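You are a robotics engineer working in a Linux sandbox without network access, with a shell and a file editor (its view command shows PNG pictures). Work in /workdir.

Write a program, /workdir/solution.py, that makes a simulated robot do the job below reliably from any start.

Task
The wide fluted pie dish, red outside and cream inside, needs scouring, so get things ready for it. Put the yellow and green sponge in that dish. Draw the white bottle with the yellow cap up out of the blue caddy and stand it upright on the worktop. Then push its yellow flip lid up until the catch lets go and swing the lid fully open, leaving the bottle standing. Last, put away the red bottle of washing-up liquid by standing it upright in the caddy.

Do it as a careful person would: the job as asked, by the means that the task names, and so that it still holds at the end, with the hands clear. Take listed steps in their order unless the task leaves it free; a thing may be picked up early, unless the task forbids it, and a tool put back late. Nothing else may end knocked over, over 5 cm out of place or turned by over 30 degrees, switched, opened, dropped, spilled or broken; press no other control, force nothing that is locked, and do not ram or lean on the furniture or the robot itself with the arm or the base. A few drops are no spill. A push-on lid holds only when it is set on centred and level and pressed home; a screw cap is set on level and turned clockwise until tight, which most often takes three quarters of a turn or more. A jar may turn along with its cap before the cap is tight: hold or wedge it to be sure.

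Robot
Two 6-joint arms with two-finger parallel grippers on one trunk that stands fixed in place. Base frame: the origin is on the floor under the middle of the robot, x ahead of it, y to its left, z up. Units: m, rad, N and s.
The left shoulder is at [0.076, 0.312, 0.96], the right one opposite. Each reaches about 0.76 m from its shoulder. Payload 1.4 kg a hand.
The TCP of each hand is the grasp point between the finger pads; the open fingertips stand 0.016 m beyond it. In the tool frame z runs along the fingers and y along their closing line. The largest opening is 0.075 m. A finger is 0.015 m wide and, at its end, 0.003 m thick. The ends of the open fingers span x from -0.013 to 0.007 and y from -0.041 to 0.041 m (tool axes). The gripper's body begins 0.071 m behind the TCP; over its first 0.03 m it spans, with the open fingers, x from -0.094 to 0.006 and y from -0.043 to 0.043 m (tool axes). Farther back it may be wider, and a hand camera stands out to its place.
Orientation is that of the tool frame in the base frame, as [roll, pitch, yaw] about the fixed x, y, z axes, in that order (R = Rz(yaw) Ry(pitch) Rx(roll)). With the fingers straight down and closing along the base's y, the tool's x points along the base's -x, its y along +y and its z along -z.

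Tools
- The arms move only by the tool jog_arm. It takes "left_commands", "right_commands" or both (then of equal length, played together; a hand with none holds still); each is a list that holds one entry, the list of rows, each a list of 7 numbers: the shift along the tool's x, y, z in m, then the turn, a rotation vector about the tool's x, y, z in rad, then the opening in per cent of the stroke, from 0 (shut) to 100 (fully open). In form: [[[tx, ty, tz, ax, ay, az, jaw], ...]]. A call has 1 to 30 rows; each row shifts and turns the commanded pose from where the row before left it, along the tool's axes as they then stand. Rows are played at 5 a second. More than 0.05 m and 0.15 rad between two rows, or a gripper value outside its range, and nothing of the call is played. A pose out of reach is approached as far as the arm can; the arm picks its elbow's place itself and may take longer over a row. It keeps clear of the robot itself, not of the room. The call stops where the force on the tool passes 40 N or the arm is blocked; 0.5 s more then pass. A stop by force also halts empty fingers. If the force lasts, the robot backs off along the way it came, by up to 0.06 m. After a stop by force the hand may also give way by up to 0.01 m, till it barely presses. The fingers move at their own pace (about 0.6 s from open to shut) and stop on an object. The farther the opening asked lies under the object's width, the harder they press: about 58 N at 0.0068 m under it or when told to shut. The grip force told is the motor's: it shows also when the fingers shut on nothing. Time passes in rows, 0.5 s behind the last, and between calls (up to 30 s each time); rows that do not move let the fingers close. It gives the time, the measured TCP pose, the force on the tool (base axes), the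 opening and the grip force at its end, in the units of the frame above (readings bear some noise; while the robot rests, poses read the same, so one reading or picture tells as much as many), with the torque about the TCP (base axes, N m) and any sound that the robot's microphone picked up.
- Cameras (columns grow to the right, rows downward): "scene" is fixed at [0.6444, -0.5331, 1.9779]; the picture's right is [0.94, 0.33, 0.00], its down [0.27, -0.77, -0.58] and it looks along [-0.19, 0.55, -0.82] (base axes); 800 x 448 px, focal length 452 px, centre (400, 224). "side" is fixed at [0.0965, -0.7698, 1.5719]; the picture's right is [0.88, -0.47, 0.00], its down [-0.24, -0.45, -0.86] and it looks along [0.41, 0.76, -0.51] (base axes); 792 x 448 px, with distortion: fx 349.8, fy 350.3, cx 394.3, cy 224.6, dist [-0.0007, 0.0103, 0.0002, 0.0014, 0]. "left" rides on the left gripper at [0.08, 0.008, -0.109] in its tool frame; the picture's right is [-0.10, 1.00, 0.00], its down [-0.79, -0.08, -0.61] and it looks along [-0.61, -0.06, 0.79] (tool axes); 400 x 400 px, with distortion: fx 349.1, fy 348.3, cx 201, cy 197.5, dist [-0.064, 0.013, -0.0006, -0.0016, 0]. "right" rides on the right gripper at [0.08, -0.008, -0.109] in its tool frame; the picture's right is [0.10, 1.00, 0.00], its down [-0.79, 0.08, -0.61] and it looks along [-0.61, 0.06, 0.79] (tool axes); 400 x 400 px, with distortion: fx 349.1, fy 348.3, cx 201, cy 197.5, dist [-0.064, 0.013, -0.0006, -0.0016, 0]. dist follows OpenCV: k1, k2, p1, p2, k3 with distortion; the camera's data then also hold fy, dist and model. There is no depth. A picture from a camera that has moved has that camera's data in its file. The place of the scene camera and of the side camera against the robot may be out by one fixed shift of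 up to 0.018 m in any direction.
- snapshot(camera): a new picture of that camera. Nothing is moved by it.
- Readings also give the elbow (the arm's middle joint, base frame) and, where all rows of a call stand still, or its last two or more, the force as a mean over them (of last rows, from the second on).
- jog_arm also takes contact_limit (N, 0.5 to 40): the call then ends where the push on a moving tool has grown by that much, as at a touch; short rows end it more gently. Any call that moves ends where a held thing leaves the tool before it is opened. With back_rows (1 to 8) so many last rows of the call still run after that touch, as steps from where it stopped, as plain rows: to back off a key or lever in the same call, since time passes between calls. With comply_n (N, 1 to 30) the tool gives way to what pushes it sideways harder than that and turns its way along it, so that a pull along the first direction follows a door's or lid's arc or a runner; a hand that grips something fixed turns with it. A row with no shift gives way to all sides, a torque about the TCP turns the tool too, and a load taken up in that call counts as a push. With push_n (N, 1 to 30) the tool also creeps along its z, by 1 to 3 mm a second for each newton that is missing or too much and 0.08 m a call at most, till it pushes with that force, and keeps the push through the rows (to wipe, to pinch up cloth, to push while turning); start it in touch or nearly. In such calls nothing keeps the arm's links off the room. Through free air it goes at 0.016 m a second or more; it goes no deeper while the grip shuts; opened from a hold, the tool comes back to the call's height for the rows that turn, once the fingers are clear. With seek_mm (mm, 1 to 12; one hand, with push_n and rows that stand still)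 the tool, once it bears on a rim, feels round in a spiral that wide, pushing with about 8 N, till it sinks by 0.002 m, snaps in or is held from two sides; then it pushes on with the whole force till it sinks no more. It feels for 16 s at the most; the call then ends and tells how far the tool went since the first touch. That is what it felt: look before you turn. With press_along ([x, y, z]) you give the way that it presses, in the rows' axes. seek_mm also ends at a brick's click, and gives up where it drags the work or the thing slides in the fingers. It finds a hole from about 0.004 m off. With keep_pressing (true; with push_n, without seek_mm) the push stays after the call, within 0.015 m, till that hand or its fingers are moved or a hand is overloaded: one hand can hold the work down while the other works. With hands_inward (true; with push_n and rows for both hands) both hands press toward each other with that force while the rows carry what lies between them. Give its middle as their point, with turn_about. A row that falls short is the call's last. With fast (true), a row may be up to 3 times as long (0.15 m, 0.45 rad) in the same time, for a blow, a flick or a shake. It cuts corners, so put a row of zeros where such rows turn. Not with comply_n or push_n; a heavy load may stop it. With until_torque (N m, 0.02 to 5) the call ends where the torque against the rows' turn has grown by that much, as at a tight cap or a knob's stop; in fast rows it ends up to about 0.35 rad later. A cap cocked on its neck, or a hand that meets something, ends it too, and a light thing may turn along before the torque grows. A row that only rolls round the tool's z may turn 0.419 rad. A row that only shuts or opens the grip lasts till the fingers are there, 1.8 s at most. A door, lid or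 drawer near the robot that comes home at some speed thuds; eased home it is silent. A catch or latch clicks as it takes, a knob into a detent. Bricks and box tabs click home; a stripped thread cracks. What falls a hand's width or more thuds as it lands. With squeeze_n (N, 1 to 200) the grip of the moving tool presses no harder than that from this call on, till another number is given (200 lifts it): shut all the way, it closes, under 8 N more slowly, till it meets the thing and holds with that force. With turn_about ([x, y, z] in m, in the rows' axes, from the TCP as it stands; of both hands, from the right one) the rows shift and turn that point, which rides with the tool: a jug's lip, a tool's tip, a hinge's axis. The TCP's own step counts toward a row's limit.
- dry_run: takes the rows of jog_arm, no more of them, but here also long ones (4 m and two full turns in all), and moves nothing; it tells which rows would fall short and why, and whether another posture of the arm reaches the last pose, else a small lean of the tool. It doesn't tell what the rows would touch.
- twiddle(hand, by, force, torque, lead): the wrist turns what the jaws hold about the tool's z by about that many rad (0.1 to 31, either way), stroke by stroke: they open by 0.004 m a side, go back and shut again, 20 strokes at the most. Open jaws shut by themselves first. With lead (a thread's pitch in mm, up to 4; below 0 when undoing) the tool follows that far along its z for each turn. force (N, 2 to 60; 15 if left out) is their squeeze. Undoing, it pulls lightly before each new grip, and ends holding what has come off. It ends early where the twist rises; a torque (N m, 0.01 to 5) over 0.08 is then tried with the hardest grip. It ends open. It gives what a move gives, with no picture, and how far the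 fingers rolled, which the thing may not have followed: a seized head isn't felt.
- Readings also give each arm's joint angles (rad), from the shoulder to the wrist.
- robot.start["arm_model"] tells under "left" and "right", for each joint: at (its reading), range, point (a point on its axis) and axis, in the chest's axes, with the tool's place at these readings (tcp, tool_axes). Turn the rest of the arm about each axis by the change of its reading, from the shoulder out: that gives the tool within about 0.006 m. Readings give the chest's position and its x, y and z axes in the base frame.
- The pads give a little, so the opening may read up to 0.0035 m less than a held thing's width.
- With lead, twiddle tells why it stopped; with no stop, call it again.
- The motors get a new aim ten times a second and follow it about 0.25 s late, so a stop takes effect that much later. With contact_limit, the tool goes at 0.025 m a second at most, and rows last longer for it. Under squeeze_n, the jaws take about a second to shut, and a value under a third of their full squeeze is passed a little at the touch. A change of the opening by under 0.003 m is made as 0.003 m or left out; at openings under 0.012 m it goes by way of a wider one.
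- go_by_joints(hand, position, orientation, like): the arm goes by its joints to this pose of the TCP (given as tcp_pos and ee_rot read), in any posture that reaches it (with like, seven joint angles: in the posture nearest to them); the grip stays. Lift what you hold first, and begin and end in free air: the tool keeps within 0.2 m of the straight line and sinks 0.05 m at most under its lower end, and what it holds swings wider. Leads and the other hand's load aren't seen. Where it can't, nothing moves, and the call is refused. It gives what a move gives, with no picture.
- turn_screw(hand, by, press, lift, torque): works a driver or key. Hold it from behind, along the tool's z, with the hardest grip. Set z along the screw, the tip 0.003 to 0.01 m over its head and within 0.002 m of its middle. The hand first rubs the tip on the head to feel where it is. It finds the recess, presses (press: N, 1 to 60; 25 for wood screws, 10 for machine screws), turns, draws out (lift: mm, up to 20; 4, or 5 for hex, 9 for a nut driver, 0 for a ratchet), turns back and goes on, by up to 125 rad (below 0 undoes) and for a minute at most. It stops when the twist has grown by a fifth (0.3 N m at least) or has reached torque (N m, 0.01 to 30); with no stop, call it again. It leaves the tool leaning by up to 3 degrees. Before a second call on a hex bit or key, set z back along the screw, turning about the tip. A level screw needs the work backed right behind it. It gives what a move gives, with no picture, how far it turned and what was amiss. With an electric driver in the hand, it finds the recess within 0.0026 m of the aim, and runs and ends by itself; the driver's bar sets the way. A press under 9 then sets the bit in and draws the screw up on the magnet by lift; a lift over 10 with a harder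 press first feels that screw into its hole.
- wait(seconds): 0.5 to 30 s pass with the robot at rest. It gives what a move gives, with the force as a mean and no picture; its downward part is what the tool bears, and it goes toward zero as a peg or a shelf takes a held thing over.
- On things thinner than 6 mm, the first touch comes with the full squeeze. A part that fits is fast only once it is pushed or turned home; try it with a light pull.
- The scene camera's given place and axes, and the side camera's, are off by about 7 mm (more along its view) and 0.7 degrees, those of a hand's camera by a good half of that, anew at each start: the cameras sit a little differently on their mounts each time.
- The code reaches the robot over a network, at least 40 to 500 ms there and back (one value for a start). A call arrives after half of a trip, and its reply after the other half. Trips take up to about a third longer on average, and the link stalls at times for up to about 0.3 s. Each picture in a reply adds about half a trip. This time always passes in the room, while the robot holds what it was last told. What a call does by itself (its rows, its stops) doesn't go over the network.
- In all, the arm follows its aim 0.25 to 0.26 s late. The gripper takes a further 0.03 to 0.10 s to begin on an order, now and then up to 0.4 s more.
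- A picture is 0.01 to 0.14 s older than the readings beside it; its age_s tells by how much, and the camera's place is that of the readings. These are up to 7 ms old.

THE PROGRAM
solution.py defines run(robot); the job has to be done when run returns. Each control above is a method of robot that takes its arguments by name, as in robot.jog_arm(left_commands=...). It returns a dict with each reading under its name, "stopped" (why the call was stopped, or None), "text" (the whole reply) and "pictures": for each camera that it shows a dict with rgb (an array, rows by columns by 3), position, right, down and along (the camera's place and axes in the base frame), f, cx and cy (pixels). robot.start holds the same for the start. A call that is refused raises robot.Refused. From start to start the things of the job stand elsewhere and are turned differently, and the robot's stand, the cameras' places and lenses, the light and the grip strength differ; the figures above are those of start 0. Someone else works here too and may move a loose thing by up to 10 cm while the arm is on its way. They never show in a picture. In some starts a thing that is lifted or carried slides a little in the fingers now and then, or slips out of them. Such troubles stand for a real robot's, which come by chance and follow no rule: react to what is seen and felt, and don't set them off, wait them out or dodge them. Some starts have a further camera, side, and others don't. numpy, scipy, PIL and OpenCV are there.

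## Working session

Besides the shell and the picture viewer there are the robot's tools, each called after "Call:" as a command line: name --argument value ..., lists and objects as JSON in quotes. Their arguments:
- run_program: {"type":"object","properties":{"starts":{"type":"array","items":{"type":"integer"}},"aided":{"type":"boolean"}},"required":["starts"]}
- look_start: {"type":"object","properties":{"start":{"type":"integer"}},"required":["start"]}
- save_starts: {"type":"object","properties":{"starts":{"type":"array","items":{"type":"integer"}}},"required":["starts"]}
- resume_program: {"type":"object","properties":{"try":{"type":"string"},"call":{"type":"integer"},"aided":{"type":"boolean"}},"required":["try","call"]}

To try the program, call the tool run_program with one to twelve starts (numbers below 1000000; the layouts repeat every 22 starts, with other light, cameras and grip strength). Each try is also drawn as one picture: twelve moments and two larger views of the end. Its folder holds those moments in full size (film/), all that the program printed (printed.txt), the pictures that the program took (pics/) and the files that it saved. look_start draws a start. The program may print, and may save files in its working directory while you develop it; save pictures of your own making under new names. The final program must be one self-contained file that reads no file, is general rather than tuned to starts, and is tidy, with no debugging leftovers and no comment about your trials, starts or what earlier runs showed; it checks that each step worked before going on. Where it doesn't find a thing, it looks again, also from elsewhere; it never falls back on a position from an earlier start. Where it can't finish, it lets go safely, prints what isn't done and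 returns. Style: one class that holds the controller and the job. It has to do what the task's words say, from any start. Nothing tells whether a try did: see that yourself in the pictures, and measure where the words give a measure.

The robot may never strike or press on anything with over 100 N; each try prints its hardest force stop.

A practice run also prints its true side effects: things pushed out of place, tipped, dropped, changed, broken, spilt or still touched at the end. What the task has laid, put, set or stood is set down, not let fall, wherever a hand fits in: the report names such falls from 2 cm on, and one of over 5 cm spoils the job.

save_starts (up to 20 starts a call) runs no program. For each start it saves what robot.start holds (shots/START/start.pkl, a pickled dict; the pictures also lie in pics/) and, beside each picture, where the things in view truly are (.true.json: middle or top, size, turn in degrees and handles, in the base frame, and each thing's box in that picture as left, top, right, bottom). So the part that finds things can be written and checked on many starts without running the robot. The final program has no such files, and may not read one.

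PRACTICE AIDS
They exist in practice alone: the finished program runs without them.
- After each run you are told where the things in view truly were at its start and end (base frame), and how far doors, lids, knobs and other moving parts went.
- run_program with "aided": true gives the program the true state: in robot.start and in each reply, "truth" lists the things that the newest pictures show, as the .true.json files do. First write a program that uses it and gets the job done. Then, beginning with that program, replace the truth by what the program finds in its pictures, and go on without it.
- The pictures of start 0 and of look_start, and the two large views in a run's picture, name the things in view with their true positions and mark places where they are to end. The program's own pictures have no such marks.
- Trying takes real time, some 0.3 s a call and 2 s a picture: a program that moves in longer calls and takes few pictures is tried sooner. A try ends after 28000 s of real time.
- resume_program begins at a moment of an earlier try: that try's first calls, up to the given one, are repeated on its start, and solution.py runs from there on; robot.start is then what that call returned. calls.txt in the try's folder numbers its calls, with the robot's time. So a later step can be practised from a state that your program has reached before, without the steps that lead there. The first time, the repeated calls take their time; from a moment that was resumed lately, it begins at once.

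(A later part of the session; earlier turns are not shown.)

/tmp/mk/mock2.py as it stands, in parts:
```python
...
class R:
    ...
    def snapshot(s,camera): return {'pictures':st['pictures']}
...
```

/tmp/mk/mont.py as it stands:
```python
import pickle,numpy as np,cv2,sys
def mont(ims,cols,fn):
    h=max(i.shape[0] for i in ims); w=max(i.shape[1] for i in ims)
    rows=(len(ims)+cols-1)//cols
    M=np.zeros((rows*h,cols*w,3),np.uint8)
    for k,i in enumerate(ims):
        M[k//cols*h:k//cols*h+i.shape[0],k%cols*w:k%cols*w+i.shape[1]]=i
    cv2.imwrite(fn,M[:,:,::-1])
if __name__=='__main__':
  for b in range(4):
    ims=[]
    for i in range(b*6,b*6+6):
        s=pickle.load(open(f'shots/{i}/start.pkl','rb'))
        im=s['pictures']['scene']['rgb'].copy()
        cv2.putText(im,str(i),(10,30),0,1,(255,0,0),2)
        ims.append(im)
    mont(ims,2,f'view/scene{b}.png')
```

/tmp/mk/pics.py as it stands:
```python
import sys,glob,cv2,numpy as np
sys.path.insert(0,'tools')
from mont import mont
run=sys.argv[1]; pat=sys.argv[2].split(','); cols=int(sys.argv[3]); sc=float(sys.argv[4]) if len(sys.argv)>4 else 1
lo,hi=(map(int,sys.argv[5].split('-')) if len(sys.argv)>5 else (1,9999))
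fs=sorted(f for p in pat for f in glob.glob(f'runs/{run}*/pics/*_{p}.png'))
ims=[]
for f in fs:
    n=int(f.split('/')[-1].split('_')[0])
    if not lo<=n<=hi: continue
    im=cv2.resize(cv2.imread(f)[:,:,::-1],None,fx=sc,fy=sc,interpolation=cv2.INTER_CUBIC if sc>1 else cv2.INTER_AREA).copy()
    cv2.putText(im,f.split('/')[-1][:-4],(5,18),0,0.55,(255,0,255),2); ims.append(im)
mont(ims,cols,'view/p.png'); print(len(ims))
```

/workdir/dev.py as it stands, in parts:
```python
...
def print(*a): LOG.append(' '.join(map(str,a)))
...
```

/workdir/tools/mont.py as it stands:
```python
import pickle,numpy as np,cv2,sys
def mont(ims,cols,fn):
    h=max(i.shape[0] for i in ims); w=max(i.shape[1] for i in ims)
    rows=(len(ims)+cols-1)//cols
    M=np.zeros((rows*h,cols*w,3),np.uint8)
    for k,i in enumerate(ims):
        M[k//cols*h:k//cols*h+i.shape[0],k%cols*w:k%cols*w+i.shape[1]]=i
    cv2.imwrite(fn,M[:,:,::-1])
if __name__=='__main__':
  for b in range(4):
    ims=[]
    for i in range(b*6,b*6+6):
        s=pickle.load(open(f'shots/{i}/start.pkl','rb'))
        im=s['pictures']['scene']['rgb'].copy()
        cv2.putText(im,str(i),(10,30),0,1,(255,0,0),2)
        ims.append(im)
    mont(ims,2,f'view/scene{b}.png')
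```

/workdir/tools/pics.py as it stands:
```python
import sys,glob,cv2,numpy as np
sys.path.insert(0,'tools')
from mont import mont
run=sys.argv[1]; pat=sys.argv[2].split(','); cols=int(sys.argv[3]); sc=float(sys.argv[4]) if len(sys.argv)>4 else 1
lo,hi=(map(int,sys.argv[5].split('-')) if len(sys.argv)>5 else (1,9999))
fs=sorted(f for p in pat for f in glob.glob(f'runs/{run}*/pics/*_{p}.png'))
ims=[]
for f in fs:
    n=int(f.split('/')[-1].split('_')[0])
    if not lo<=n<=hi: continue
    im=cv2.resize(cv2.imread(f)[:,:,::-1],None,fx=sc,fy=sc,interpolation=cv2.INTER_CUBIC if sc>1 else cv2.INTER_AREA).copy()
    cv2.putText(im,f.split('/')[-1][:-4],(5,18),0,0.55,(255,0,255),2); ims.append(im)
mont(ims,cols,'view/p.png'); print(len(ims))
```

Call:
run_program --starts '[123,125,126,127,128,129,130,131,132,133,134,146]' --aided false

```text
start 123: the program ran to its end; ended at 289 s after 147 calls; force stops 0; side effects: none; picture: runs/056_start123/film.png
truly, at the start (base frame, m): sponge middle [0.485, -0.076, 0.939]; pie dish middle [0.698, -0.294, 0.945], turned 81.0 degrees; cream cleaner middle [0.541, 0.107, 1.03], turned -90.0 degrees; main worktop top [0.74, -0.16, 0.923], turned -90.0 degrees; cream cleaner flip lid middle [0.541, 0.107, 1.137], turned to -0.0 degrees (shut 0.0, open 150.0); washing-up liquid middle [0.461, -0.272, 1.035], turned -152.0 degrees; carry caddy middle [0.6, 0.197, 1.028], turned -90.0 degrees; cutlery drawer middle [0.575, 0.399, 0.718], slid to 0.0 (shut 0.0, open 0.42); grey-blue bowl middle [0.55, -0.593, 0.965], turned -90.0 degrees
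truly, at the end (base frame, m): sponge middle [0.687, -0.29, 0.946]; pie dish middle [0.698, -0.294, 0.945], turned 81.0 degrees; cream cleaner middle [0.457, -0.05, 1.026], turned -66.0 degrees; main worktop top [0.74, -0.16, 0.923], turned -90.0 degrees; cream cleaner flip lid middle [0.494, -0.034, 1.137], turned to 150.0 degrees (shut 0.0, open 150.0); washing-up liquid middle [0.522, 0.184, 1.039], turned -111.0 degrees; carry caddy middle [0.6, 0.197, 1.028], turned -90.0 degrees; grey-blue bowl middle [0.55, -0.593, 0.965], turned -90.0 degrees
truly, parts that move: cream cleaner flip lid turns from 0 (shut) to 150 (open) degrees: -0 at the start, -0 to 150 on the way, 150 at the end; cutlery drawer slides from 0 (shut) to 420 (open) mm: 0 at the start, 0 to 0 on the way, 0 at the end; front lid clip turns from 0 (shut) to 90 (open) degrees: 0 at the start, 0 to 0 on the way, 0 at the end; right lid clip turns from 0 (shut) to 90 (open) degrees: 0 at the start, 0 to 0 on the way, 0 at the end; left lid clip turns from 0 (shut) to 90 (open) degrees: 0 at the start, 0 to 0 on the way, 0 at the end; back lid clip turns from 0 (shut) to 90 (open) degrees: 0 at the start, 0 to 0 on the way, 0 at the end
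Next: put the sponge in the dish
Next: put the sponge in the dish
Next: stand the white bottle on the worktop
Next: open the flip lid
Next: stand the red bottle in the caddy
The job is done.

start 125: the program ran to its end; ended at 252 s after 127 calls; force stops 0; side effects: none; picture: runs/056_start125/film.png
truly, at the start (base frame, m): sponge middle [0.41, -0.259, 0.939]; pie dish middle [0.638, -0.473, 0.945], turned -173.0 degrees; cream cleaner middle [0.488, -0.05, 1.03], turned -90.0 degrees; main worktop top [0.74, -0.36, 0.923], turned -90.0 degrees; cream cleaner flip lid middle [0.488, -0.05, 1.137], turned to -0.0 degrees (shut 0.0, open 150.0); washing-up liquid middle [0.432, -0.473, 1.035], turned -130.0 degrees; carry caddy middle [0.547, 0.04, 1.028], turned -90.0 degrees; cutlery drawer middle [0.575, 0.199, 0.718], slid to 0.0 (shut 0.0, open 0.42); grey-blue bowl middle [0.497, -0.75, 0.965], turned -90.0 degrees; left crockery cupboard door middle [0.409, -0.376, 0.462], turned to 0.0 degrees (shut 0.0, open 100.0)
truly, at the end (base frame, m): sponge middle [0.641, -0.453, 0.946]; pie dish middle [0.638, -0.473, 0.945], turned -173.0 degrees; cream cleaner middle [0.442, -0.277, 1.026], turned -69.0 degrees; main worktop top [0.74, -0.36, 0.923], turned -90.0 degrees; cream cleaner flip lid middle [0.479, -0.263, 1.137], turned to 150.0 degrees (shut 0.0, open 150.0); washing-up liquid middle [0.473, 0.019, 1.039], turned -100.0 degrees; carry caddy middle [0.547, 0.04, 1.028], turned -90.0 degrees
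truly, parts that move: cream cleaner flip lid turns from 0 (shut) to 150 (open) degrees: -0 at the start, -0 to 150 on the way, 150 at the end; cutlery drawer slides from 0 (shut) to 420 (open) mm: 0 at the start, 0 to 0 on the way, 0 at the end; left crockery cupboard door turns from 0 (shut) to 100 (open) degrees: 0 at the start, 0 to 0 on the way, 0 at the end; front lid clip turns from 0 (shut) to 90 (open) degrees: 0 at the start, 0 to 0 on the way, 0 at the end; right lid clip turns from 0 (shut) to 90 (open) degrees: 0 at the start, 0 to 0 on the way, 0 at the end; left lid clip turns from 0 (shut) to 90 (open) degrees: 0 at the start, 0 to 0 on the way, 0 at the end; back lid clip turns from 0 (shut) to 90 (open) degrees: 0 at the start, 0 to 0 on the way, 0 at the end
Next: put the sponge in the dish
Next: stand the white bottle on the worktop
Next: open the flip lid
Next: stand the red bottle in the caddy
The job is done.

start 126: the program ran to its end; ended at 247 s after 127 calls; force stops 0; side effects: none; picture: runs/056_start126/film.png
truly, at the start (base frame, m): sponge middle [0.441, -0.124, 0.939]; pie dish middle [0.665, -0.251, 0.945], turned 7.0 degrees; cream cleaner middle [0.508, 0.05, 1.03], turned -90.0 degrees; main worktop top [0.74, -0.26, 0.923], turned -90.0 degrees; cream cleaner flip lid middle [0.508, 0.05, 1.137], turned to -0.0 degrees (shut 0.0, open 150.0); washing-up liquid middle [0.48, -0.261, 1.035], turned -78.0 degrees; carry caddy middle [0.567, 0.14, 1.028], turned -90.0 degrees; cutlery drawer middle [0.575, 0.299, 0.718], slid to 0.0 (shut 0.0, open 0.42); oven function knob middle [0.389, 0.687, 0.749], turned to 135.0 degrees (shut 0.0, open 315.0); grey-blue bowl middle [0.517, -0.65, 0.965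], turned -90.0 degrees; left crockery cupboard door middle [0.409, -0.276, 0.462], turned to 0.0 degrees (shut 0.0, open 100.0); hob four zone key middle [0.489, 0.77, 0.929], slid to -0.0 (shut 0.0, open 0.002)
truly, at the end (base frame, m): sponge middle [0.675, -0.246, 0.946]; pie dish middle [0.665, -0.251, 0.945], turned 7.0 degrees; cream cleaner middle [0.423, -0.131, 1.026], turned -52.0 degrees; main worktop top [0.74, -0.26, 0.923], turned -90.0 degrees; cream cleaner flip lid middle [0.454, -0.107, 1.137], turned to 150.0 degrees (shut 0.0, open 150.0); washing-up liquid middle [0.489, 0.114, 1.039], turned -82.0 degrees; carry caddy middle [0.567, 0.14, 1.028], turned -90.0 degrees
truly, parts that move: cream cleaner flip lid turns from 0 (shut) to 150 (open) degrees: -0 at the start, -0 to 150 on the way, 150 at the end; cutlery drawer slides from 0 (shut) to 420 (open) mm: 0 at the start, 0 to 0 on the way, 0 at the end; oven function knob turns from 0 (shut) to 315 (open) degrees: 135 at the start, 135 to 135 on the way, 135 at the end; left crockery cupboard door turns from 0 (shut) to 100 (open) degrees: 0 at the start, 0 to 0 on the way, 0 at the end; hob four zone key slides from 0 (shut) to 2 (open) mm: -0 at the start, -0 to -0 on the way, -0 at the end; front lid clip turns from 0 (shut) to 90 (open) degrees: 0 at the start, 0 to 0 on the way, 0 at the end; right lid clip turns from 0 (shut) to 90 (open) degrees: 0 at the start, 0 to 0 on the way, 0 at the end; left lid clip turns from 0 (shut) to 90 (open) degrees: 0 at the start, 0 to 0 on the way, 0 at the end
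Next: put the sponge in the dish
Next: stand the white bottle on the worktop
Next: open the flip lid
Next: stand the red bottle in the caddy
The job is done.

start 127: the program ran to its end; ended at 249 s after 129 calls; force stops 0; side effects: none; picture: runs/056_start127/film.png
truly, at the start (base frame, m): sponge middle [0.443, -0.072, 0.939]; pie dish middle [0.672, -0.285, 0.945], turned -82.0 degrees; cream cleaner middle [0.493, 0.1, 1.03], turned -90.0 degrees; main worktop top [0.74, -0.21, 0.923], turned -90.0 degrees; cream cleaner flip lid middle [0.493, 0.1, 1.137], turned to -0.0 degrees (shut 0.0, open 150.0); washing-up liquid middle [0.449, -0.294, 1.035], turned -122.0 degrees; carry caddy middle [0.552, 0.19, 1.028], turned -90.0 degrees; cutlery drawer middle [0.575, 0.349, 0.718], slid to 0.0 (shut 0.0, open 0.42); oven function knob middle [0.389, 0.737, 0.749], turned to 135.0 degrees (shut 0.0, open 315.0); grey-blue bowl middle [0.502, -0.6, 0.965], turned -90.0 degrees; left crockery cupboard door middle [0.409, -0.226, 0.462], turned to 0.0 degrees (shut 0.0, open 100.0)
truly, at the end (base frame, m): sponge middle [0.671, -0.289, 0.946]; pie dish middle [0.672, -0.285, 0.945], turned -82.0 degrees; cream cleaner middle [0.435, -0.123, 1.026], turned -69.0 degrees; main worktop top [0.74, -0.21, 0.923], turned -90.0 degrees; cream cleaner flip lid middle [0.472, -0.109, 1.137], turned to 150.0 degrees (shut 0.0, open 150.0); washing-up liquid middle [0.498, 0.138, 1.039], turned -104.0 degrees; carry caddy middle [0.552, 0.19, 1.028], turned -90.0 degrees; grey-blue bowl middle [0.502, -0.6, 0.965], turned -90.0 degrees
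truly, parts that move: cream cleaner flip lid turns from 0 (shut) to 150 (open) degrees: -0 at the start, -0 to 150 on the way, 150 at the end; cutlery drawer slides from 0 (shut) to 420 (open) mm: 0 at the start, 0 to 0 on the way, 0 at the end; oven function knob turns from 0 (shut) to 315 (open) degrees: 135 at the start, 135 to 135 on the way, 135 at the end; left crockery cupboard door turns from 0 (shut) to 100 (open) degrees: 0 at the start, 0 to 0 on the way, 0 at the end; front lid clip turns from 0 (shut) to 90 (open) degrees: 0 at the start, 0 to 0 on the way, 0 at the end; right lid clip turns from 0 (shut) to 90 (open) degrees: 0 at the start, 0 to 0 on the way, 0 at the end; kitchen scale tare button slides from 0 (shut) to 2 (open) mm: -0 at the start, -0 to -0 on the way, -0 at the end; left lid clip turns from 0 (shut) to 90 (open) degrees: 0 at the start, 0 to 0 on the way, 0 at the end
Next: put the sponge in the dish
Next: stand the white bottle on the worktop
Next: open the flip lid
Next: stand the red bottle in the caddy
The job is done.

start 128: the program ran to its end; ended at 319 s after 150 calls; force stops 0; side effects: none; picture: runs/056_start128/film.png
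truly, at the start (base frame, m): sponge middle [0.421, -0.024, 0.939]; pie dish middle [0.682, -0.205, 0.945], turned 90.0 degrees; cream cleaner middle [0.541, 0.204, 1.03], turned -90.0 degrees; main worktop top [0.74, -0.06, 0.923], turned -90.0 degrees; cream cleaner flip lid middle [0.541, 0.204, 1.137], turned to -0.0 degrees (shut 0.0, open 150.0); washing-up liquid middle [0.416, -0.158, 1.035], turned -121.0 degrees; carry caddy middle [0.6, 0.294, 1.028], turned -90.0 degrees; grey-blue bowl middle [0.55, -0.496, 0.965], turned -90.0 degrees; cutlery drawer middle [0.575, 0.499, 0.718], slid to 0.0 (shut 0.0, open 0.42)
truly, at the end (base frame, m): sponge middle [0.671, -0.192, 0.946]; pie dish middle [0.682, -0.205, 0.945], turned 90.0 degrees; cream cleaner middle [0.437, -0.117, 1.026], turned -84.0 degrees; main worktop top [0.74, -0.06, 0.923], turned -90.0 degrees; cream cleaner flip lid middle [0.477, -0.113, 1.137], turned to 150.0 degrees (shut 0.0, open 150.0); washing-up liquid middle [0.535, 0.297, 1.039], turned -122.0 degrees; carry caddy middle [0.6, 0.294, 1.028], turned -90.0 degrees; grey-blue bowl middle [0.55, -0.496, 0.965], turned -90.0 degrees
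truly, parts that move: cream cleaner flip lid turns from 0 (shut) to 150 (open) degrees: -0 at the start, -0 to 150 on the way, 150 at the end; cutlery drawer slides from 0 (shut) to 420 (open) mm: 0 at the start, 0 to 0 on the way, 0 at the end; front lid clip turns from 0 (shut) to 90 (open) degrees: 0 at the start, 0 to 0 on the way, 0 at the end; right lid clip turns from 0 (shut) to 90 (open) degrees: 0 at the start, 0 to 0 on the way, 0 at the end; left lid clip turns from 0 (shut) to 90 (open) degrees: 0 at the start, 0 to 0 on the way, 0 at the end; back lid clip turns from 0 (shut) to 90 (open) degrees: 0 at the start, 0 to 0 on the way, 0 at the end
Next: put the sponge in the dish
Next: put the sponge in the dish
Next: stand the white bottle on the worktop
Next: open the flip lid
Next: stand the red bottle in the caddy
The job is done.

start 129: the program ran to its end; ended at 313 s after 148 calls; force stops 0; side effects: none; picture: runs/056_start129/film.png
truly, at the start (base frame, m): sponge middle [0.453, -0.027, 0.939]; pie dish middle [0.644, -0.247, 0.945], turned 0.0 degrees; cream cleaner middle [0.478, 0.15, 1.03], turned -90.0 degrees; main worktop top [0.74, -0.16, 0.923], turned -90.0 degrees; cream cleaner flip lid middle [0.478, 0.15, 1.137], turned to -0.0 degrees (shut 0.0, open 150.0); washing-up liquid middle [0.467, -0.177, 1.035], turned -92.0 degrees; carry caddy middle [0.537, 0.24, 1.028], turned -90.0 degrees; grey-blue bowl middle [0.487, -0.55, 0.965], turned -90.0 degrees
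truly, at the end (base frame, m): sponge middle [0.625, -0.242, 0.946]; pie dish middle [0.644, -0.247, 0.945], turned 0.0 degrees; cream cleaner middle [0.44, -0.089, 1.026], turned -50.0 degrees; main worktop top [0.74, -0.16, 0.923], turned -90.0 degrees; cream cleaner flip lid middle [0.47, -0.063, 1.137], turned to 150.0 degrees (shut 0.0, open 150.0); washing-up liquid middle [0.462, 0.167, 1.039], turned -100.0 degrees; carry caddy middle [0.537, 0.24, 1.028], turned -90.0 degrees; grey-blue bowl middle [0.487, -0.55, 0.965], turned -90.0 degrees
truly, parts that move: cream cleaner flip lid turns from 0 (shut) to 150 (open) degrees: -0 at the start, -0 to 150 on the way, 150 at the end; cutlery drawer slides from 0 (shut) to 420 (open) mm: 0 at the start, 0 to 0 on the way, 0 at the end; front lid clip turns from 0 (shut) to 90 (open) degrees: 0 at the start, 0 to 0 on the way, 0 at the end; left lid clip turns from 0 (shut) to 90 (open) degrees: 0 at the start, 0 to 0 on the way, 0 at the end; right lid clip turns from 0 (shut) to 90 (open) degrees: 0 at the start, 0 to 0 on the way, 0 at the end
Next: put the sponge in the dish
Next: put the sponge in the dish
Next: stand the white bottle on the worktop
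Next: open the flip lid
Next: stand the red bottle in the caddy
The job is done.

start 130: the program ran to its end; ended at 251 s after 127 calls; force stops 0; side effects: none; picture: runs/056_start130/film.png
truly, at the start (base frame, m): sponge middle [0.427, 0.017, 0.939]; pie dish middle [0.709, -0.003, 0.945], turned 84.0 degrees; cream cleaner middle [0.475, 0.25, 1.03], turned -90.0 degrees; main worktop top [0.74, -0.06, 0.923], turned -90.0 degrees; cream cleaner flip lid middle [0.475, 0.25, 1.137], turned to -0.0 degrees (shut 0.0, open 150.0); washing-up liquid middle [0.43, -0.205, 1.035], turned -150.0 degrees; carry caddy middle [0.534, 0.34, 1.028], turned -90.0 degrees; grey-blue bowl middle [0.484, -0.45, 0.965], turned -90.0 degrees; kitchen scale tare button middle [0.623, -0.495, 0.942], slid to -0.0 (shut 0.0, open 0.002); kitchen scale middle [0.709, -0.44, 0.932], turned -90.0 degrees
truly, at the end (base frame, m): sponge middle [0.697, -0.013, 0.946]; pie dish middle [0.709, -0.003, 0.945], turned 84.0 degrees; cream cleaner middle [0.441, -0.005, 1.026], turned -55.0 degrees; main worktop top [0.74, -0.06, 0.923], turned -90.0 degrees; cream cleaner flip lid middle [0.474, 0.018, 1.137], turned to 150.0 degrees (shut 0.0, open 150.0); washing-up liquid middle [0.459, 0.346, 1.039], turned -97.0 degrees; carry caddy middle [0.534, 0.34, 1.028], turned -90.0 degrees; grey-blue bowl middle [0.484, -0.45, 0.965], turned -90.0 degrees
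truly, parts that move: cream cleaner flip lid turns from 0 (shut) to 150 (open) degrees: -0 at the start, -0 to 150 on the way, 150 at the end; kitchen scale tare button slides from 0 (shut) to 2 (open) mm: -0 at the start, -0 to -0 on the way, -0 at the end; cutlery drawer slides from 0 (shut) to 420 (open) mm: 0 at the start, 0 to 0 on the way, 0 at the end; front lid clip turns from 0 (shut) to 90 (open) degrees: 0 at the start, 0 to 0 on the way, 0 at the end; left lid clip turns from 0 (shut) to 90 (open) degrees: 0 at the start, 0 to 0 on the way, 0 at the end; right lid clip turns from 0 (shut) to 90 (open) degrees: 0 at the start, 0 to 0 on the way, 0 at the end; back lid clip turns from 0 (shut) to 90 (open) degrees: 0 at the start, 0 to 0 on the way, 0 at the end
Next: put the sponge in the dish
Trouble: the left camera does not show the sponge where it should be
Next: stand the white bottle on the worktop
Next: open the flip lid
Next: stand the red bottle in the caddy
The job is done.

start 131: the program ran to its end; ended at 259 s after 122 calls; force stops 0; side effects: none; picture: runs/056_start131/film.png
truly, at the start (base frame, m): sponge middle [0.41, -0.056, 0.939]; pie dish middle [0.653, -0.323, 0.945], turned 85.0 degrees; cream cleaner middle [0.541, 0.094, 1.03], turned -90.0 degrees; main worktop top [0.74, -0.26, 0.923], turned -90.0 degrees; cream cleaner flip lid middle [0.541, 0.094, 1.137], turned to -0.0 degrees (shut 0.0, open 150.0); washing-up liquid middle [0.46, -0.254, 1.035], turned 61.0 degrees; carry caddy middle [0.6, 0.184, 1.028], turned -90.0 degrees; cutlery drawer middle [0.575, 0.299, 0.718], slid to 0.0 (shut 0.0, open 0.42); grey-blue bowl middle [0.55, -0.606, 0.965], turned -90.0 degrees; left crockery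 cupboard door middle [0.409, -0.276, 0.462], turned to 0.0 degrees (shut 0.0, open 100.0)
truly, at the end (base frame, m): sponge middle [0.644, -0.324, 0.946]; pie dish middle [0.653, -0.323, 0.945], turned 85.0 degrees; cream cleaner middle [0.437, -0.078, 1.026], turned -63.0 degrees; main worktop top [0.74, -0.26, 0.923], turned -90.0 degrees; cream cleaner flip lid middle [0.472, -0.06, 1.137], turned to 150.0 degrees (shut 0.0, open 150.0); washing-up liquid middle [0.53, 0.186, 1.039], turned 100.0 degrees; carry caddy middle [0.6, 0.184, 1.028], turned -90.0 degrees
truly, parts that move: cream cleaner flip lid turns from 0 (shut) to 150 (open) degrees: -0 at the start, -0 to 150 on the way, 150 at the end; cutlery drawer slides from 0 (shut) to 420 (open) mm: 0 at the start, 0 to 0 on the way, 0 at the end; left crockery cupboard door turns from 0 (shut) to 100 (open) degrees: 0 at the start, 0 to 0 on the way, 0 at the end; front lid clip turns from 0 (shut) to 90 (open) degrees: 0 at the start, 0 to 0 on the way, 0 at the end; kitchen scale tare button slides from 0 (shut) to 2 (open) mm: -0 at the start, -0 to -0 on the way, -0 at the end; right lid clip turns from 0 (shut) to 90 (open) degrees: 0 at the start, 0 to 0 on the way, 0 at the end; left lid clip turns from 0 (shut) to 90 (open) degrees: 0 at the start, 0 to 0 on the way, 0 at the end; back lid clip turns from 0 (shut) to 90 (open) degrees: 0 at the start, 0 to 0 on the way, 0 at the end
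Next: put the sponge in the dish
Next: stand the white bottle on the worktop
Next: open the flip lid
Next: stand the red bottle in the caddy
The job is done.

start 132: the program ran to its end; ended at 248 s after 123 calls; force stops 0; side effects: none; picture: runs/056_start132/film.png
truly, at the start (base frame, m): sponge middle [0.463, -0.034, 0.939]; pie dish middle [0.662, -0.099, 0.945], turned -92.0 degrees; cream cleaner middle [0.502, 0.15, 1.03], turned -90.0 degrees; main worktop top [0.74, -0.16, 0.923], turned -90.0 degrees; cream cleaner flip lid middle [0.502, 0.15, 1.137], turned to -0.0 degrees (shut 0.0, open 150.0); washing-up liquid middle [0.459, -0.249, 1.035], turned -48.0 degrees; carry caddy middle [0.561, 0.24, 1.028], turned -90.0 degrees; grey-blue bowl middle [0.511, -0.55, 0.965], turned -90.0 degrees; kitchen scale tare button middle [0.65, -0.595, 0.942], slid to -0.0 (shut 0.0, open 0.002)
truly, at the end (base frame, m): sponge middle [0.647, -0.094, 0.946]; pie dish middle [0.662, -0.099, 0.945], turned -92.0 degrees; cream cleaner middle [0.424, -0.066, 1.026], turned -52.0 degrees; main worktop top [0.74, -0.16, 0.923], turned -90.0 degrees; cream cleaner flip lid middle [0.456, -0.042, 1.137], turned to 150.0 degrees (shut 0.0, open 150.0); washing-up liquid middle [0.499, 0.25, 1.039], turned -30.0 degrees; carry caddy middle [0.561, 0.24, 1.028], turned -90.0 degrees; grey-blue bowl middle [0.511, -0.55, 0.965], turned -90.0 degrees
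truly, parts that move: cream cleaner flip lid turns from 0 (shut) to 150 (open) degrees: -0 at the start, -0 to 150 on the way, 150 at the end; kitchen scale tare button slides from 0 (shut) to 2 (open) mm: -0 at the start, -0 to -0 on the way, -0 at the end; cutlery drawer slides from 0 (shut) to 420 (open) mm: 0 at the start, 0 to 0 on the way, 0 at the end; oven function knob turns from 0 (shut) to 315 (open) degrees: 135 at the start, 135 to 135 on the way, 135 at the end; front lid clip turns from 0 (shut) to 90 (open) degrees: 0 at the start, 0 to 0 on the way, 0 at the end; right lid clip turns from 0 (shut) to 90 (open) degrees: 0 at the start, 0 to 0 on the way, 0 at the end; left lid clip turns from 0 (shut) to 90 (open) degrees: 0 at the start, 0 to 0 on the way, 0 at the end; back lid clip turns from 0 (shut) to 90 (open) degrees: 0 at the start, 0 to 0 on the way, 0 at the end
Next: put the sponge in the dish
Next: stand the white bottle on the worktop
Next: open the flip lid
Next: stand the red bottle in the caddy
The job is done.

start 133: the program ran to its end; ended at 347 s after 159 calls; force stops 0; side effects: cream cleaner tipped; picture: runs/056_start133/film.png
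truly, at the start (base frame, m): sponge middle [0.412, -0.03, 0.939]; pie dish middle [0.653, -0.165, 0.945], turned -88.0 degrees; cream cleaner middle [0.541, 0.198, 1.03], turned -90.0 degrees; main worktop top [0.74, -0.06, 0.923], turned -90.0 degrees; cream cleaner flip lid middle [0.541, 0.198, 1.137], turned to -0.0 degrees (shut 0.0, open 150.0); washing-up liquid middle [0.421, -0.188, 1.035], turned -99.0 degrees; carry caddy middle [0.6, 0.288, 1.028], turned -90.0 degrees; grey-blue bowl middle [0.55, -0.502, 0.965], turned -90.0 degrees; cutlery drawer middle [0.575, 0.499, 0.718], slid to 0.0 (shut 0.0, open 0.42)
truly, at the end (base frame, m): sponge middle [0.663, -0.188, 0.946]; pie dish middle [0.653, -0.165, 0.945], turned -88.0 degrees; cream cleaner middle [0.423, 0.171, 0.962], turned 5.0 degrees; main worktop top [0.74, -0.06, 0.923], turned -90.0 degrees; cream cleaner flip lid middle [0.418, 0.279, 0.962], turned to 0.0 degrees (shut 0.0, open 150.0); washing-up liquid middle [0.421, -0.188, 1.035], turned -99.0 degrees; carry caddy middle [0.6, 0.288, 1.028], turned -90.0 degrees; grey-blue bowl middle [0.55, -0.502, 0.965], turned -90.0 degrees
truly, parts that move: cream cleaner flip lid turns from 0 (shut) to 150 (open) degrees: -0 at the start, -0 to 0.2 on the way, 0 at the end; cutlery drawer slides from 0 (shut) to 420 (open) mm: 0 at the start, 0 to 0 on the way, 0 at the end; kitchen scale tare button slides from 0 (shut) to 2 (open) mm: -0 at the start, -0 to -0 on the way, -0 at the end; front lid clip turns from 0 (shut) to 90 (open) degrees: 0 at the start, 0 to 0 on the way, 0 at the end; right lid clip turns from 0 (shut) to 90 (open) degrees: 0 at the start, 0 to 0 on the way, 0 at the end; left lid clip turns from 0 (shut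) to 90 (open) degrees: 0 at the start, 0 to 0 on the way, 0 at the end; back lid clip turns from 0 (shut) to 90 (open) degrees: 0 at the start, 0 to 0 on the way, 0 at the end
Next: put the sponge in the dish
Next: stand the white bottle on the worktop
Trouble: the left arm stopped: stopped (left hand): the held thing left the tool; the commanded pose is now the measured one
Next: open the flip lid
Trouble: the left camera does not show the white bottle where it should be
Trouble: the white bottle is nowhere to be seen
Next: open the flip lid
Trouble: the left camera does not show the white bottle where it should be
Trouble: the white bottle is nowhere to be seen
Next: open the flip lid
Trouble: the left camera does not show the white bottle where it should be
Trouble: the white bottle is nowhere to be seen
Not done: stand the white bottle on the worktop; open the flip lid; stand the red bottle in the caddy

start 134: the program ran to its end; ended at 279 s after 146 calls; force stops 0; side effects: none; picture: runs/056_start134/film.png
truly, at the start (base frame, m): sponge middle [0.43, -0.088, 0.939]; pie dish middle [0.673, -0.19, 0.945], turned -123.0 degrees; cream cleaner middle [0.541, 0.098, 1.03], turned -90.0 degrees; main worktop top [0.74, -0.16, 0.923], turned -90.0 degrees; cream cleaner flip lid middle [0.541, 0.098, 1.137], turned to -0.0 degrees (shut 0.0, open 150.0); washing-up liquid middle [0.418, -0.248, 1.035], turned -22.0 degrees; carry caddy middle [0.6, 0.188, 1.028], turned -90.0 degrees; cutlery drawer middle [0.575, 0.399, 0.718], slid to 0.0 (shut 0.0, open 0.42); grey-blue bowl middle [0.55, -0.602, 0.965], turned -90.0 degrees
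truly, at the end (base frame, m): sponge middle [0.664, -0.173, 0.946]; pie dish middle [0.673, -0.19, 0.945], turned -123.0 degrees; cream cleaner middle [0.438, -0.103, 1.026], turned -64.0 degrees; main worktop top [0.74, -0.16, 0.923], turned -90.0 degrees; cream cleaner flip lid middle [0.473, -0.085, 1.137], turned to 150.0 degrees (shut 0.0, open 150.0); washing-up liquid middle [0.537, 0.113, 1.039], turned 33.0 degrees; carry caddy middle [0.6, 0.188, 1.028], turned -90.0 degrees
truly, parts that move: cream cleaner flip lid turns from 0 (shut) to 150 (open) degrees: -0 at the start, -0 to 150 on the way, 150 at the end; cutlery drawer slides from 0 (shut) to 420 (open) mm: 0 at the start, 0 to 0 on the way, 0 at the end; front lid clip turns from 0 (shut) to 90 (open) degrees: 0 at the start, 0 to 0 on the way, 0 at the end; right lid clip turns from 0 (shut) to 90 (open) degrees: 0 at the start, 0 to 0 on the way, 0 at the end; left lid clip turns from 0 (shut) to 90 (open) degrees: 0 at the start, 0 to 0 on the way, 0 at the end; back lid clip turns from 0 (shut) to 90 (open) degrees: 0 at the start, 0 to 0 on the way, 0 at the end
Next: put the sponge in the dish
Next: put the sponge in the dish
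Next: stand the white bottle on the worktop
Next: open the flip lid
Next: stand the red bottle in the caddy
The job is done.

start 146: the program ran to its end; ended at 320 s after 150 calls; force stops 0; side effects: none; picture: runs/056_start146/film.png
truly, at the start (base frame, m): sponge middle [0.403, -0.041, 0.939]; pie dish middle [0.696, -0.283, 0.945], turned 12.0 degrees; cream cleaner middle [0.541, 0.095, 1.03], turned -90.0 degrees; main worktop top [0.74, -0.16, 0.923], turned -90.0 degrees; cream cleaner flip lid middle [0.541, 0.095, 1.137], turned to -0.0 degrees (shut 0.0, open 150.0); washing-up liquid middle [0.397, -0.287, 1.035], turned -70.0 degrees; carry caddy middle [0.6, 0.185, 1.028], turned -90.0 degrees; grey-blue bowl middle [0.55, -0.605, 0.965], turned -90.0 degrees; cutlery drawer middle [0.575, 0.399, 0.718], slid to 0.0 (shut 0.0, open 0.42)
truly, at the end (base frame, m): sponge middle [0.678, -0.282, 0.946]; pie dish middle [0.696, -0.283, 0.945], turned 12.0 degrees; cream cleaner middle [0.434, -0.186, 1.026], turned -79.0 degrees; main worktop top [0.74, -0.16, 0.923], turned -90.0 degrees; cream cleaner flip lid middle [0.472, -0.178, 1.137], turned to 150.0 degrees (shut 0.0, open 150.0); washing-up liquid middle [0.535, 0.188, 1.039], turned -74.0 degrees; carry caddy middle [0.6, 0.185, 1.028], turned -90.0 degrees
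truly, parts that move: cream cleaner flip lid turns from 0 (shut) to 150 (open) degrees: -0 at the start, -0 to 150 on the way, 150 at the end; cutlery drawer slides from 0 (shut) to 420 (open) mm: 0 at the start, 0 to 0 on the way, 0 at the end; front lid clip turns from 0 (shut) to 90 (open) degrees: 0 at the start, 0 to 0 on the way, 0 at the end; right lid clip turns from 0 (shut) to 90 (open) degrees: 0 at the start, 0 to 0 on the way, 0 at the end; kitchen scale tare button slides from 0 (shut) to 2 (open) mm: -0 at the start, -0 to -0 on the way, -0 at the end; left lid clip turns from 0 (shut) to 90 (open) degrees: 0 at the start, 0 to 0 on the way, 0 at the end; back lid clip turns from 0 (shut) to 90 (open) degrees: 0 at the start, 0 to 0 on the way, 0 at the end
Next: put the sponge in the dish
Next: put the sponge in the dish
Next: stand the white bottle on the worktop
Next: open the flip lid
Next: stand the red bottle in the caddy
The job is done.
```

View /workdir/runs/056_start133/film.png

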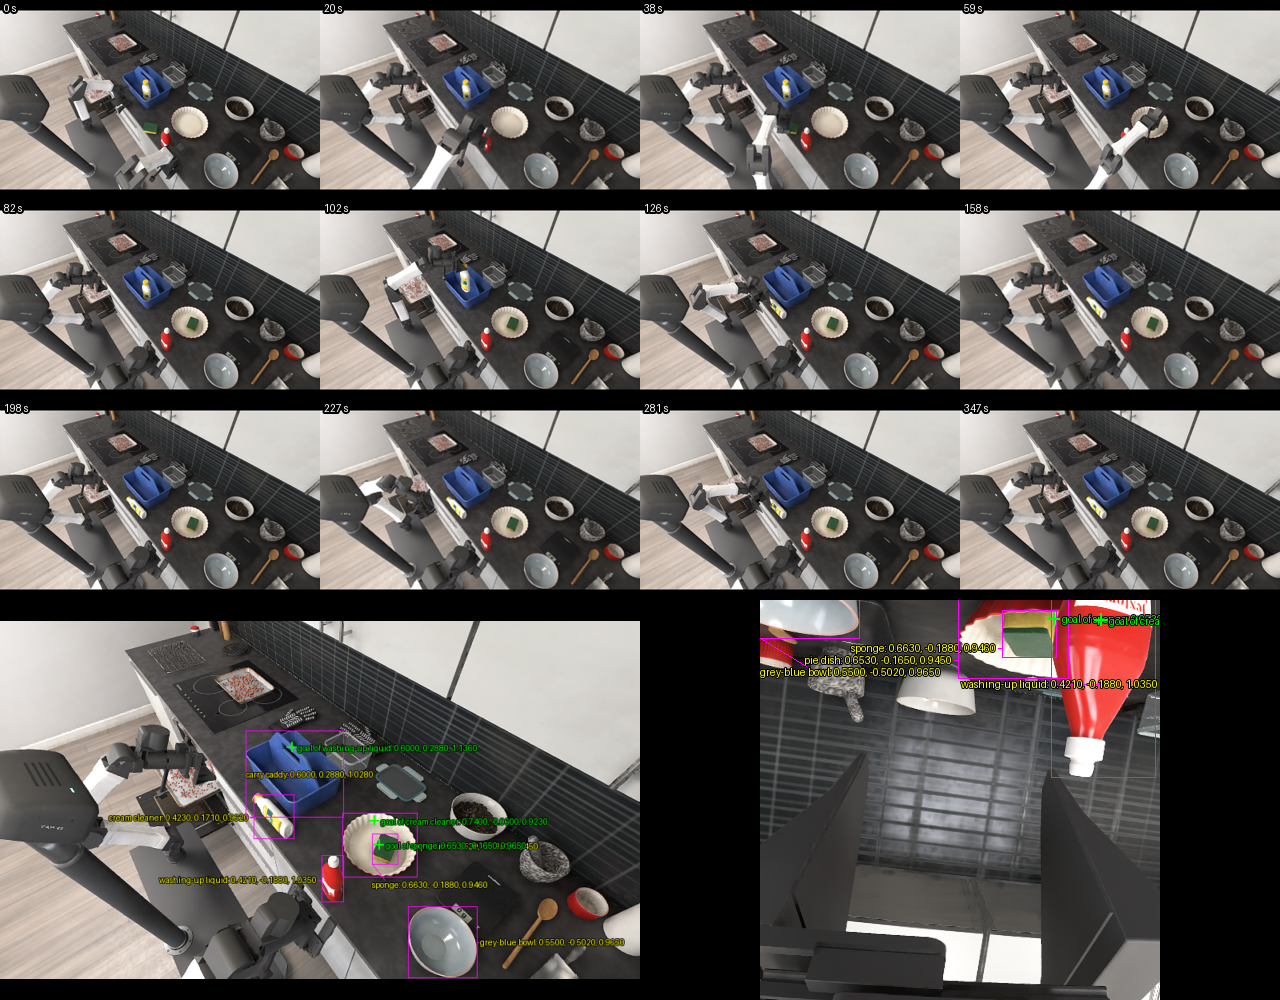

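```bash
cd /workdir && cp solution.py solution_v56.py && cp -r src src_v56; sed -n 36,75p runs/056_start133/calls.txt | tr '\n' ';'; python3 tools/pics.py 056_start133 scene 3 0.66 45-110
```

```text
36 88.4 s jog_arm;37 88.7 s snapshot;38 89.6 s snapshot;39 93.0 s jog_arm;40 93.2 s snapshot;41 96.8 s jog_arm;42 98.5 s jog_arm;43 99.5 s go_by_joints;44 100.7 s go_by_joints;45 101.8 s go_by_joints;46 102.1 s snapshot;47 105.6 s go_by_joints;48 106.6 s go_by_joints;49 108.0 s go_by_joints;50 109.0 s go_by_joints;51 109.9 s go_by_joints;52 111.2 s jog_arm;53 112.4 s jog_arm;54 113.3 s go_by_joints;55 115.0 s jog_arm;56 117.6 s jog_arm;57 120.5 s jog_arm;58 120.7 s snapshot;59 125.9 s jog_arm;60 126.1 s snapshot;61 127.0 s snapshot;62 129.2 s go_by_joints;63 130.6 s jog_arm;64 131.8 s jog_arm;65 132.7 s go_by_joints;66 134.0 s jog_arm;67 135.3 s jog_arm;68 139.3 s jog_arm;69 139.6 s snapshot;70 142.7 s jog_arm;71 143.0 s snapshot;72 149.0 s jog_arm;73 151.5 s jog_arm;74 151.7 s snapshot;75 158.3 s jog_arm;6
```

```bash
cd /workdir && cat > solution.py <<'E'
import numpy as np
def run(robot):
    s=robot.start
    print({k:v for k,v in s.items() if k.startswith('left') or k in('time','stopped')})
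    for x in (s.get('truth') or {}).get('things',[]) if isinstance(s.get('truth'),dict) else (s.get('truth') or []):
        if 'cream' in x['name']: print(x)
    r=robot.snapshot(camera='scene')
    t=r.get('truth'); t=t['things'] if isinstance(t,dict) else t
    for x in t:
        if x['name']=='cream cleaner': print(x)
E
grep -n "" runs/048_start65/log.txt | sed -n '/\[15[5-9]\]/,/\[165\]/p' | cut -c1-220
```

```text
193:[155] 479.5 R pick_up>close_in>line p=(567,-140,1111) hp=67,4 e=(0,1,-3) 0.5d aim=(3,2,-1) w=0.0 gap=74.9
194:[156] sight R red bottle (0.584,-0.101,0.915,-103) reach 0.025 lean [3.9 1.7] sup 0.24  offset (4,-1,-8) vs true (9,3,-8) 2
195:[157] 483.6 R pick_up>close_in>line p=(585,-99,1110) hp=67,3 e=(0,1,-1) 0.4d aim=(2,2,-3) w=0.0 gap=74.9
196:[158] 485.6 R jaws (0, 200) gap=29.0 force=52.1 e=(1,1,-1)
197:[159] 486.8 R pick_up>line p=(587,-99,1132) hp=67,4 e=(2,0,-5) 0.4d aim=(-6,2,50) w=5.0 gap=29.0
198:[160] 487.9 R pick_up>line p=(586,-97,1152) hp=67,3 e=(1,2,-4) 0.5d aim=(-5,1,41) w=4.8 gap=29.0
199:  follow off 5 offset (8,3,-8)
200:[161] survey 5 unsure ['red bottle'] w(0.434,-0.094,0.923,-64)(4,-4) r(0.576,-0.100,0.923,-103)(1,3) c(0.605,0.185,0.923,-90)(5,1) d(0.664,-0.322,0.923,-90)(11,1) s(0.636,-0.341,0.931,176)(14,-4)
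201:      TRUE d(0.653,-0.323,0.923,85) c(0.600,0.184,0.923,-90) w(0.430,-0.090,0.923,-65) r(0.575,-0.103,0.963,75) s(0.622,-0.337,0.930,174) tilts [('washi', 1)] lid 150.0
202:  replan (('red bottle', 'right', 'caddy'),) [ 1.946  0.262  0.     0.     0.074 -0.063  0.175  0.     0.334] margin 20 cost 1.30
203:  !!stopped 162 stopped (right hand): the held thing left the tool; the commanded pose is now the measured one
204:[163] 494.1 R set_down>travel>swing p=(594,-121,1265) hp=48,-4 e=(1,1,-2) 0.4d aim=(-1,-1,2) w=4.8 gap=0.0
205:Trouble: the right arm stopped: stopped (right hand): the held thing left the tool; the commanded pose is now the measured one
206:[165] 497.1 R jaws (0.075,) gap=74.9 force=0.0 e=(-0,-0,-0)
```

Call:
resume_program --try "056_start133" --call 50 --aided true

```text
start 133: the program ran to its end; ended at 109 s after 1 calls; force stops 0; side effects: cream cleaner tipped; picture: runs/057_start133/film.png
truly, at the start (base frame, m): sponge middle [0.412, -0.03, 0.939]; pie dish middle [0.653, -0.165, 0.945], turned -88.0 degrees; cream cleaner middle [0.541, 0.198, 1.03], turned -90.0 degrees; main worktop top [0.74, -0.06, 0.923], turned -90.0 degrees; cream cleaner flip lid middle [0.541, 0.198, 1.137], turned to -0.0 degrees (shut 0.0, open 150.0); washing-up liquid middle [0.421, -0.188, 1.035], turned -99.0 degrees; carry caddy middle [0.6, 0.288, 1.028], turned -90.0 degrees; grey-blue bowl middle [0.55, -0.502, 0.965], turned -90.0 degrees; cutlery drawer middle [0.575, 0.499, 0.718], slid to 0.0 (shut 0.0, open 0.42)
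truly, at the end (base frame, m): sponge middle [0.663, -0.188, 0.946]; pie dish middle [0.653, -0.165, 0.945], turned -88.0 degrees; cream cleaner middle [0.423, 0.171, 0.962], turned 5.0 degrees; main worktop top [0.74, -0.06, 0.923], turned -90.0 degrees; cream cleaner flip lid middle [0.418, 0.279, 0.962], turned to 0.0 degrees (shut 0.0, open 150.0); washing-up liquid middle [0.421, -0.188, 1.035], turned -99.0 degrees; carry caddy middle [0.6, 0.288, 1.028], turned -90.0 degrees; grey-blue bowl middle [0.55, -0.502, 0.965], turned -90.0 degrees
truly, parts that move: cream cleaner flip lid turns from 0 (shut) to 150 (open) degrees: -0 at the start, -0 to 0.2 on the way, 0 at the end; cutlery drawer slides from 0 (shut) to 420 (open) mm: 0 at the start, 0 to 0 on the way, 0 at the end; kitchen scale tare button slides from 0 (shut) to 2 (open) mm: -0 at the start, -0 to -0 on the way, -0 at the end; front lid clip turns from 0 (shut) to 90 (open) degrees: 0 at the start, 0 to 0 on the way, 0 at the end; right lid clip turns from 0 (shut) to 90 (open) degrees: 0 at the start, 0 to 0 on the way, 0 at the end; left lid clip turns from 0 (shut) to 90 (open) degrees: 0 at the start, 0 to 0 on the way, 0 at the end; back lid clip turns from 0 (shut) to 90 (open) degrees: 0 at the start, 0 to 0 on the way, 0 at the end
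{'stopped': None, 'time': 109.0, 'left_tcp_pos': [0.4193, 0.0218, 1.3246], 'left_ee_rot': [-1.084, 1.424, -1.365], 'left_ft_force': [0.1, -0.9, -0.8], 'left_moment': [0.01, -0.02, 0.04], 'left_finger_gap': 0.0, 'left_grasp_force': 39.3, 'left_joint angles': [0.852, -0.04, 0.0, 1.323, 0.206, 2.145, 0.086], 'left_elbow': [0.0661, 0.293, 1.2241]}
{'name': 'cream cleaner', 'centre': [0.423, 0.171, 0.962], 'size': [0.08, 0.046, 0.205], 'yaw': 5.0, 'tilt': 90, 'foot_top_z': [0.92, 1.005]}
{'name': 'cream cleaner flip lid', 'centre': [0.418, 0.279, 0.962], 'handles': [[0.397, 0.275, 0.964]], 'moves': 'turns', 'axis': [-0.11, -0.01, -0.99], 'pivot': [0.438, 0.276, 0.96], 'now': 0.0, 'shut_open': [0.0, 150.0]}
{'name': 'cream cleaner', 'centre': [0.423, 0.171, 0.962], 'size': [0.08, 0.046, 0.205], 'yaw': 5.0, 'tilt': 90, 'foot_top_z': [0.92, 1.005]}
```

Call:
resume_program --try "056_start133" --call 49 --aided true

```text
start 133: the program ran to its end; ended at 108 s after 1 calls; force stops 0; side effects: cream cleaner tipped; picture: runs/058_start133/film.png
truly, at the start (base frame, m): sponge middle [0.412, -0.03, 0.939]; pie dish middle [0.653, -0.165, 0.945], turned -88.0 degrees; cream cleaner middle [0.541, 0.198, 1.03], turned -90.0 degrees; main worktop top [0.74, -0.06, 0.923], turned -90.0 degrees; cream cleaner flip lid middle [0.541, 0.198, 1.137], turned to -0.0 degrees (shut 0.0, open 150.0); washing-up liquid middle [0.421, -0.188, 1.035], turned -99.0 degrees; carry caddy middle [0.6, 0.288, 1.028], turned -90.0 degrees; grey-blue bowl middle [0.55, -0.502, 0.965], turned -90.0 degrees; cutlery drawer middle [0.575, 0.499, 0.718], slid to 0.0 (shut 0.0, open 0.42)
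truly, at the end (base frame, m): sponge middle [0.663, -0.188, 0.946]; pie dish middle [0.653, -0.165, 0.945], turned -88.0 degrees; cream cleaner middle [0.423, 0.171, 0.962], turned 5.0 degrees; main worktop top [0.74, -0.06, 0.923], turned -90.0 degrees; cream cleaner flip lid middle [0.418, 0.279, 0.962], turned to 0.0 degrees (shut 0.0, open 150.0); washing-up liquid middle [0.421, -0.188, 1.035], turned -99.0 degrees; carry caddy middle [0.6, 0.288, 1.028], turned -90.0 degrees; grey-blue bowl middle [0.55, -0.502, 0.965], turned -90.0 degrees
truly, parts that move: cream cleaner flip lid turns from 0 (shut) to 150 (open) degrees: -0 at the start, -0 to 0.2 on the way, 0 at the end; cutlery drawer slides from 0 (shut) to 420 (open) mm: 0 at the start, 0 to 0 on the way, 0 at the end; kitchen scale tare button slides from 0 (shut) to 2 (open) mm: -0 at the start, -0 to -0 on the way, -0 at the end; front lid clip turns from 0 (shut) to 90 (open) degrees: 0 at the start, 0 to 0 on the way, 0 at the end; right lid clip turns from 0 (shut) to 90 (open) degrees: 0 at the start, 0 to 0 on the way, 0 at the end; left lid clip turns from 0 (shut) to 90 (open) degrees: 0 at the start, 0 to 0 on the way, 0 at the end; back lid clip turns from 0 (shut) to 90 (open) degrees: 0 at the start, 0 to 0 on the way, 0 at the end
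{'stopped': 'stopped (left hand): the held thing left the tool; the commanded pose is now the measured one', 'time': 108.0, 'left_tcp_pos': [0.4196, 0.022, 1.3246], 'left_ee_rot': [-1.082, 1.424, -1.363], 'left_ft_force': [-0.5, -1.1, -1.5], 'left_moment': [-0.04, -0.05, 0.08], 'left_finger_gap': 0.0, 'left_grasp_force': 39.3, 'left_joint angles': [0.85, -0.04, 0.0, 1.323, 0.206, 2.143, 0.086], 'left_elbow': [0.0661, 0.293, 1.2241]}
{'name': 'cream cleaner', 'centre': [0.423, 0.172, 0.962], 'size': [0.08, 0.046, 0.205], 'yaw': 4.0, 'tilt': 90, 'foot_top_z': [0.92, 1.005]}
{'name': 'cream cleaner flip lid', 'centre': [0.418, 0.28, 0.962], 'handles': [[0.397, 0.275, 0.965]], 'moves': 'turns', 'axis': [-0.12, -0.01, -0.99], 'pivot': [0.438, 0.277, 0.96], 'now': 0.0, 'shut_open': [0.0, 150.0]}
{'name': 'cream cleaner', 'centre': [0.423, 0.171, 0.962], 'size': [0.08, 0.046, 0.205], 'yaw': 5.0, 'tilt': 90, 'foot_top_z': [0.92, 1.005]}
```

Call:
resume_program --try "056_start133" --call 48 --aided true

```text
start 133: the program ran to its end; ended at 107 s after 1 calls; force stops 0; side effects: cream cleaner is still touched; cream cleaner lid is still touched; picture: runs/059_start133/film.png
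truly, at the start (base frame, m): sponge middle [0.412, -0.03, 0.939]; pie dish middle [0.653, -0.165, 0.945], turned -88.0 degrees; cream cleaner middle [0.541, 0.198, 1.03], turned -90.0 degrees; main worktop top [0.74, -0.06, 0.923], turned -90.0 degrees; cream cleaner flip lid middle [0.541, 0.198, 1.137], turned to -0.0 degrees (shut 0.0, open 150.0); washing-up liquid middle [0.421, -0.188, 1.035], turned -99.0 degrees; carry caddy middle [0.6, 0.288, 1.028], turned -90.0 degrees; grey-blue bowl middle [0.55, -0.502, 0.965], turned -90.0 degrees; cutlery drawer middle [0.575, 0.499, 0.718], slid to 0.0 (shut 0.0, open 0.42)
truly, at the end (base frame, m): sponge middle [0.663, -0.188, 0.946]; pie dish middle [0.653, -0.165, 0.945], turned -88.0 degrees; cream cleaner middle [0.419, 0.037, 1.204], turned -96.0 degrees; main worktop top [0.74, -0.06, 0.923], turned -90.0 degrees; cream cleaner flip lid middle [0.417, 0.041, 1.311], turned to 0.2 degrees (shut 0.0, open 150.0); washing-up liquid middle [0.421, -0.188, 1.035], turned -99.0 degrees; carry caddy middle [0.6, 0.288, 1.028], turned -90.0 degrees; grey-blue bowl middle [0.55, -0.502, 0.965], turned -90.0 degrees
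truly, parts that move: cream cleaner flip lid turns from 0 (shut) to 150 (open) degrees: -0 at the start, -0 to 0.2 on the way, 0.2 at the end; cutlery drawer slides from 0 (shut) to 420 (open) mm: 0 at the start, 0 to 0 on the way, 0 at the end; kitchen scale tare button slides from 0 (shut) to 2 (open) mm: -0 at the start, -0 to -0 on the way, -0 at the end; front lid clip turns from 0 (shut) to 90 (open) degrees: 0 at the start, 0 to 0 on the way, 0 at the end; right lid clip turns from 0 (shut) to 90 (open) degrees: 0 at the start, 0 to 0 on the way, 0 at the end; left lid clip turns from 0 (shut) to 90 (open) degrees: 0 at the start, 0 to 0 on the way, 0 at the end; back lid clip turns from 0 (shut) to 90 (open) degrees: 0 at the start, 0 to 0 on the way, 0 at the end
{'stopped': None, 'time': 106.6, 'left_tcp_pos': [0.417, 0.044, 1.3077], 'left_ee_rot': [-2.794, 1.499, 3.026], 'left_ft_force': [2.0, -1.4, -3.5], 'left_moment': [0.21, 0.1, -0.03], 'left_finger_gap': 0.0393, 'left_grasp_force': 55.4, 'left_joint angles': [0.71, -0.079, 0.0, 1.278, 0.443, 1.817, 0.042], 'left_elbow': [0.0591, 0.301, 1.2231]}
{'name': 'cream cleaner', 'centre': [0.418, 0.037, 1.204], 'size': [0.08, 0.046, 0.205], 'yaw': -96.0, 'tilt': 2, 'foot_top_z': [1.099, 1.308]}
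{'name': 'cream cleaner flip lid', 'centre': [0.417, 0.042, 1.311], 'handles': [[0.395, 0.044, 1.308]], 'moves': 'turns', 'axis': [0.1, 0.99, -0.04], 'pivot': [0.437, 0.04, 1.308], 'now': 0.2, 'shut_open': [0.0, 150.0]}
{'name': 'cream cleaner', 'centre': [0.419, 0.037, 1.204], 'size': [0.08, 0.046, 0.205], 'yaw': -96.0, 'tilt': 2, 'foot_top_z': [1.099, 1.308]}
```

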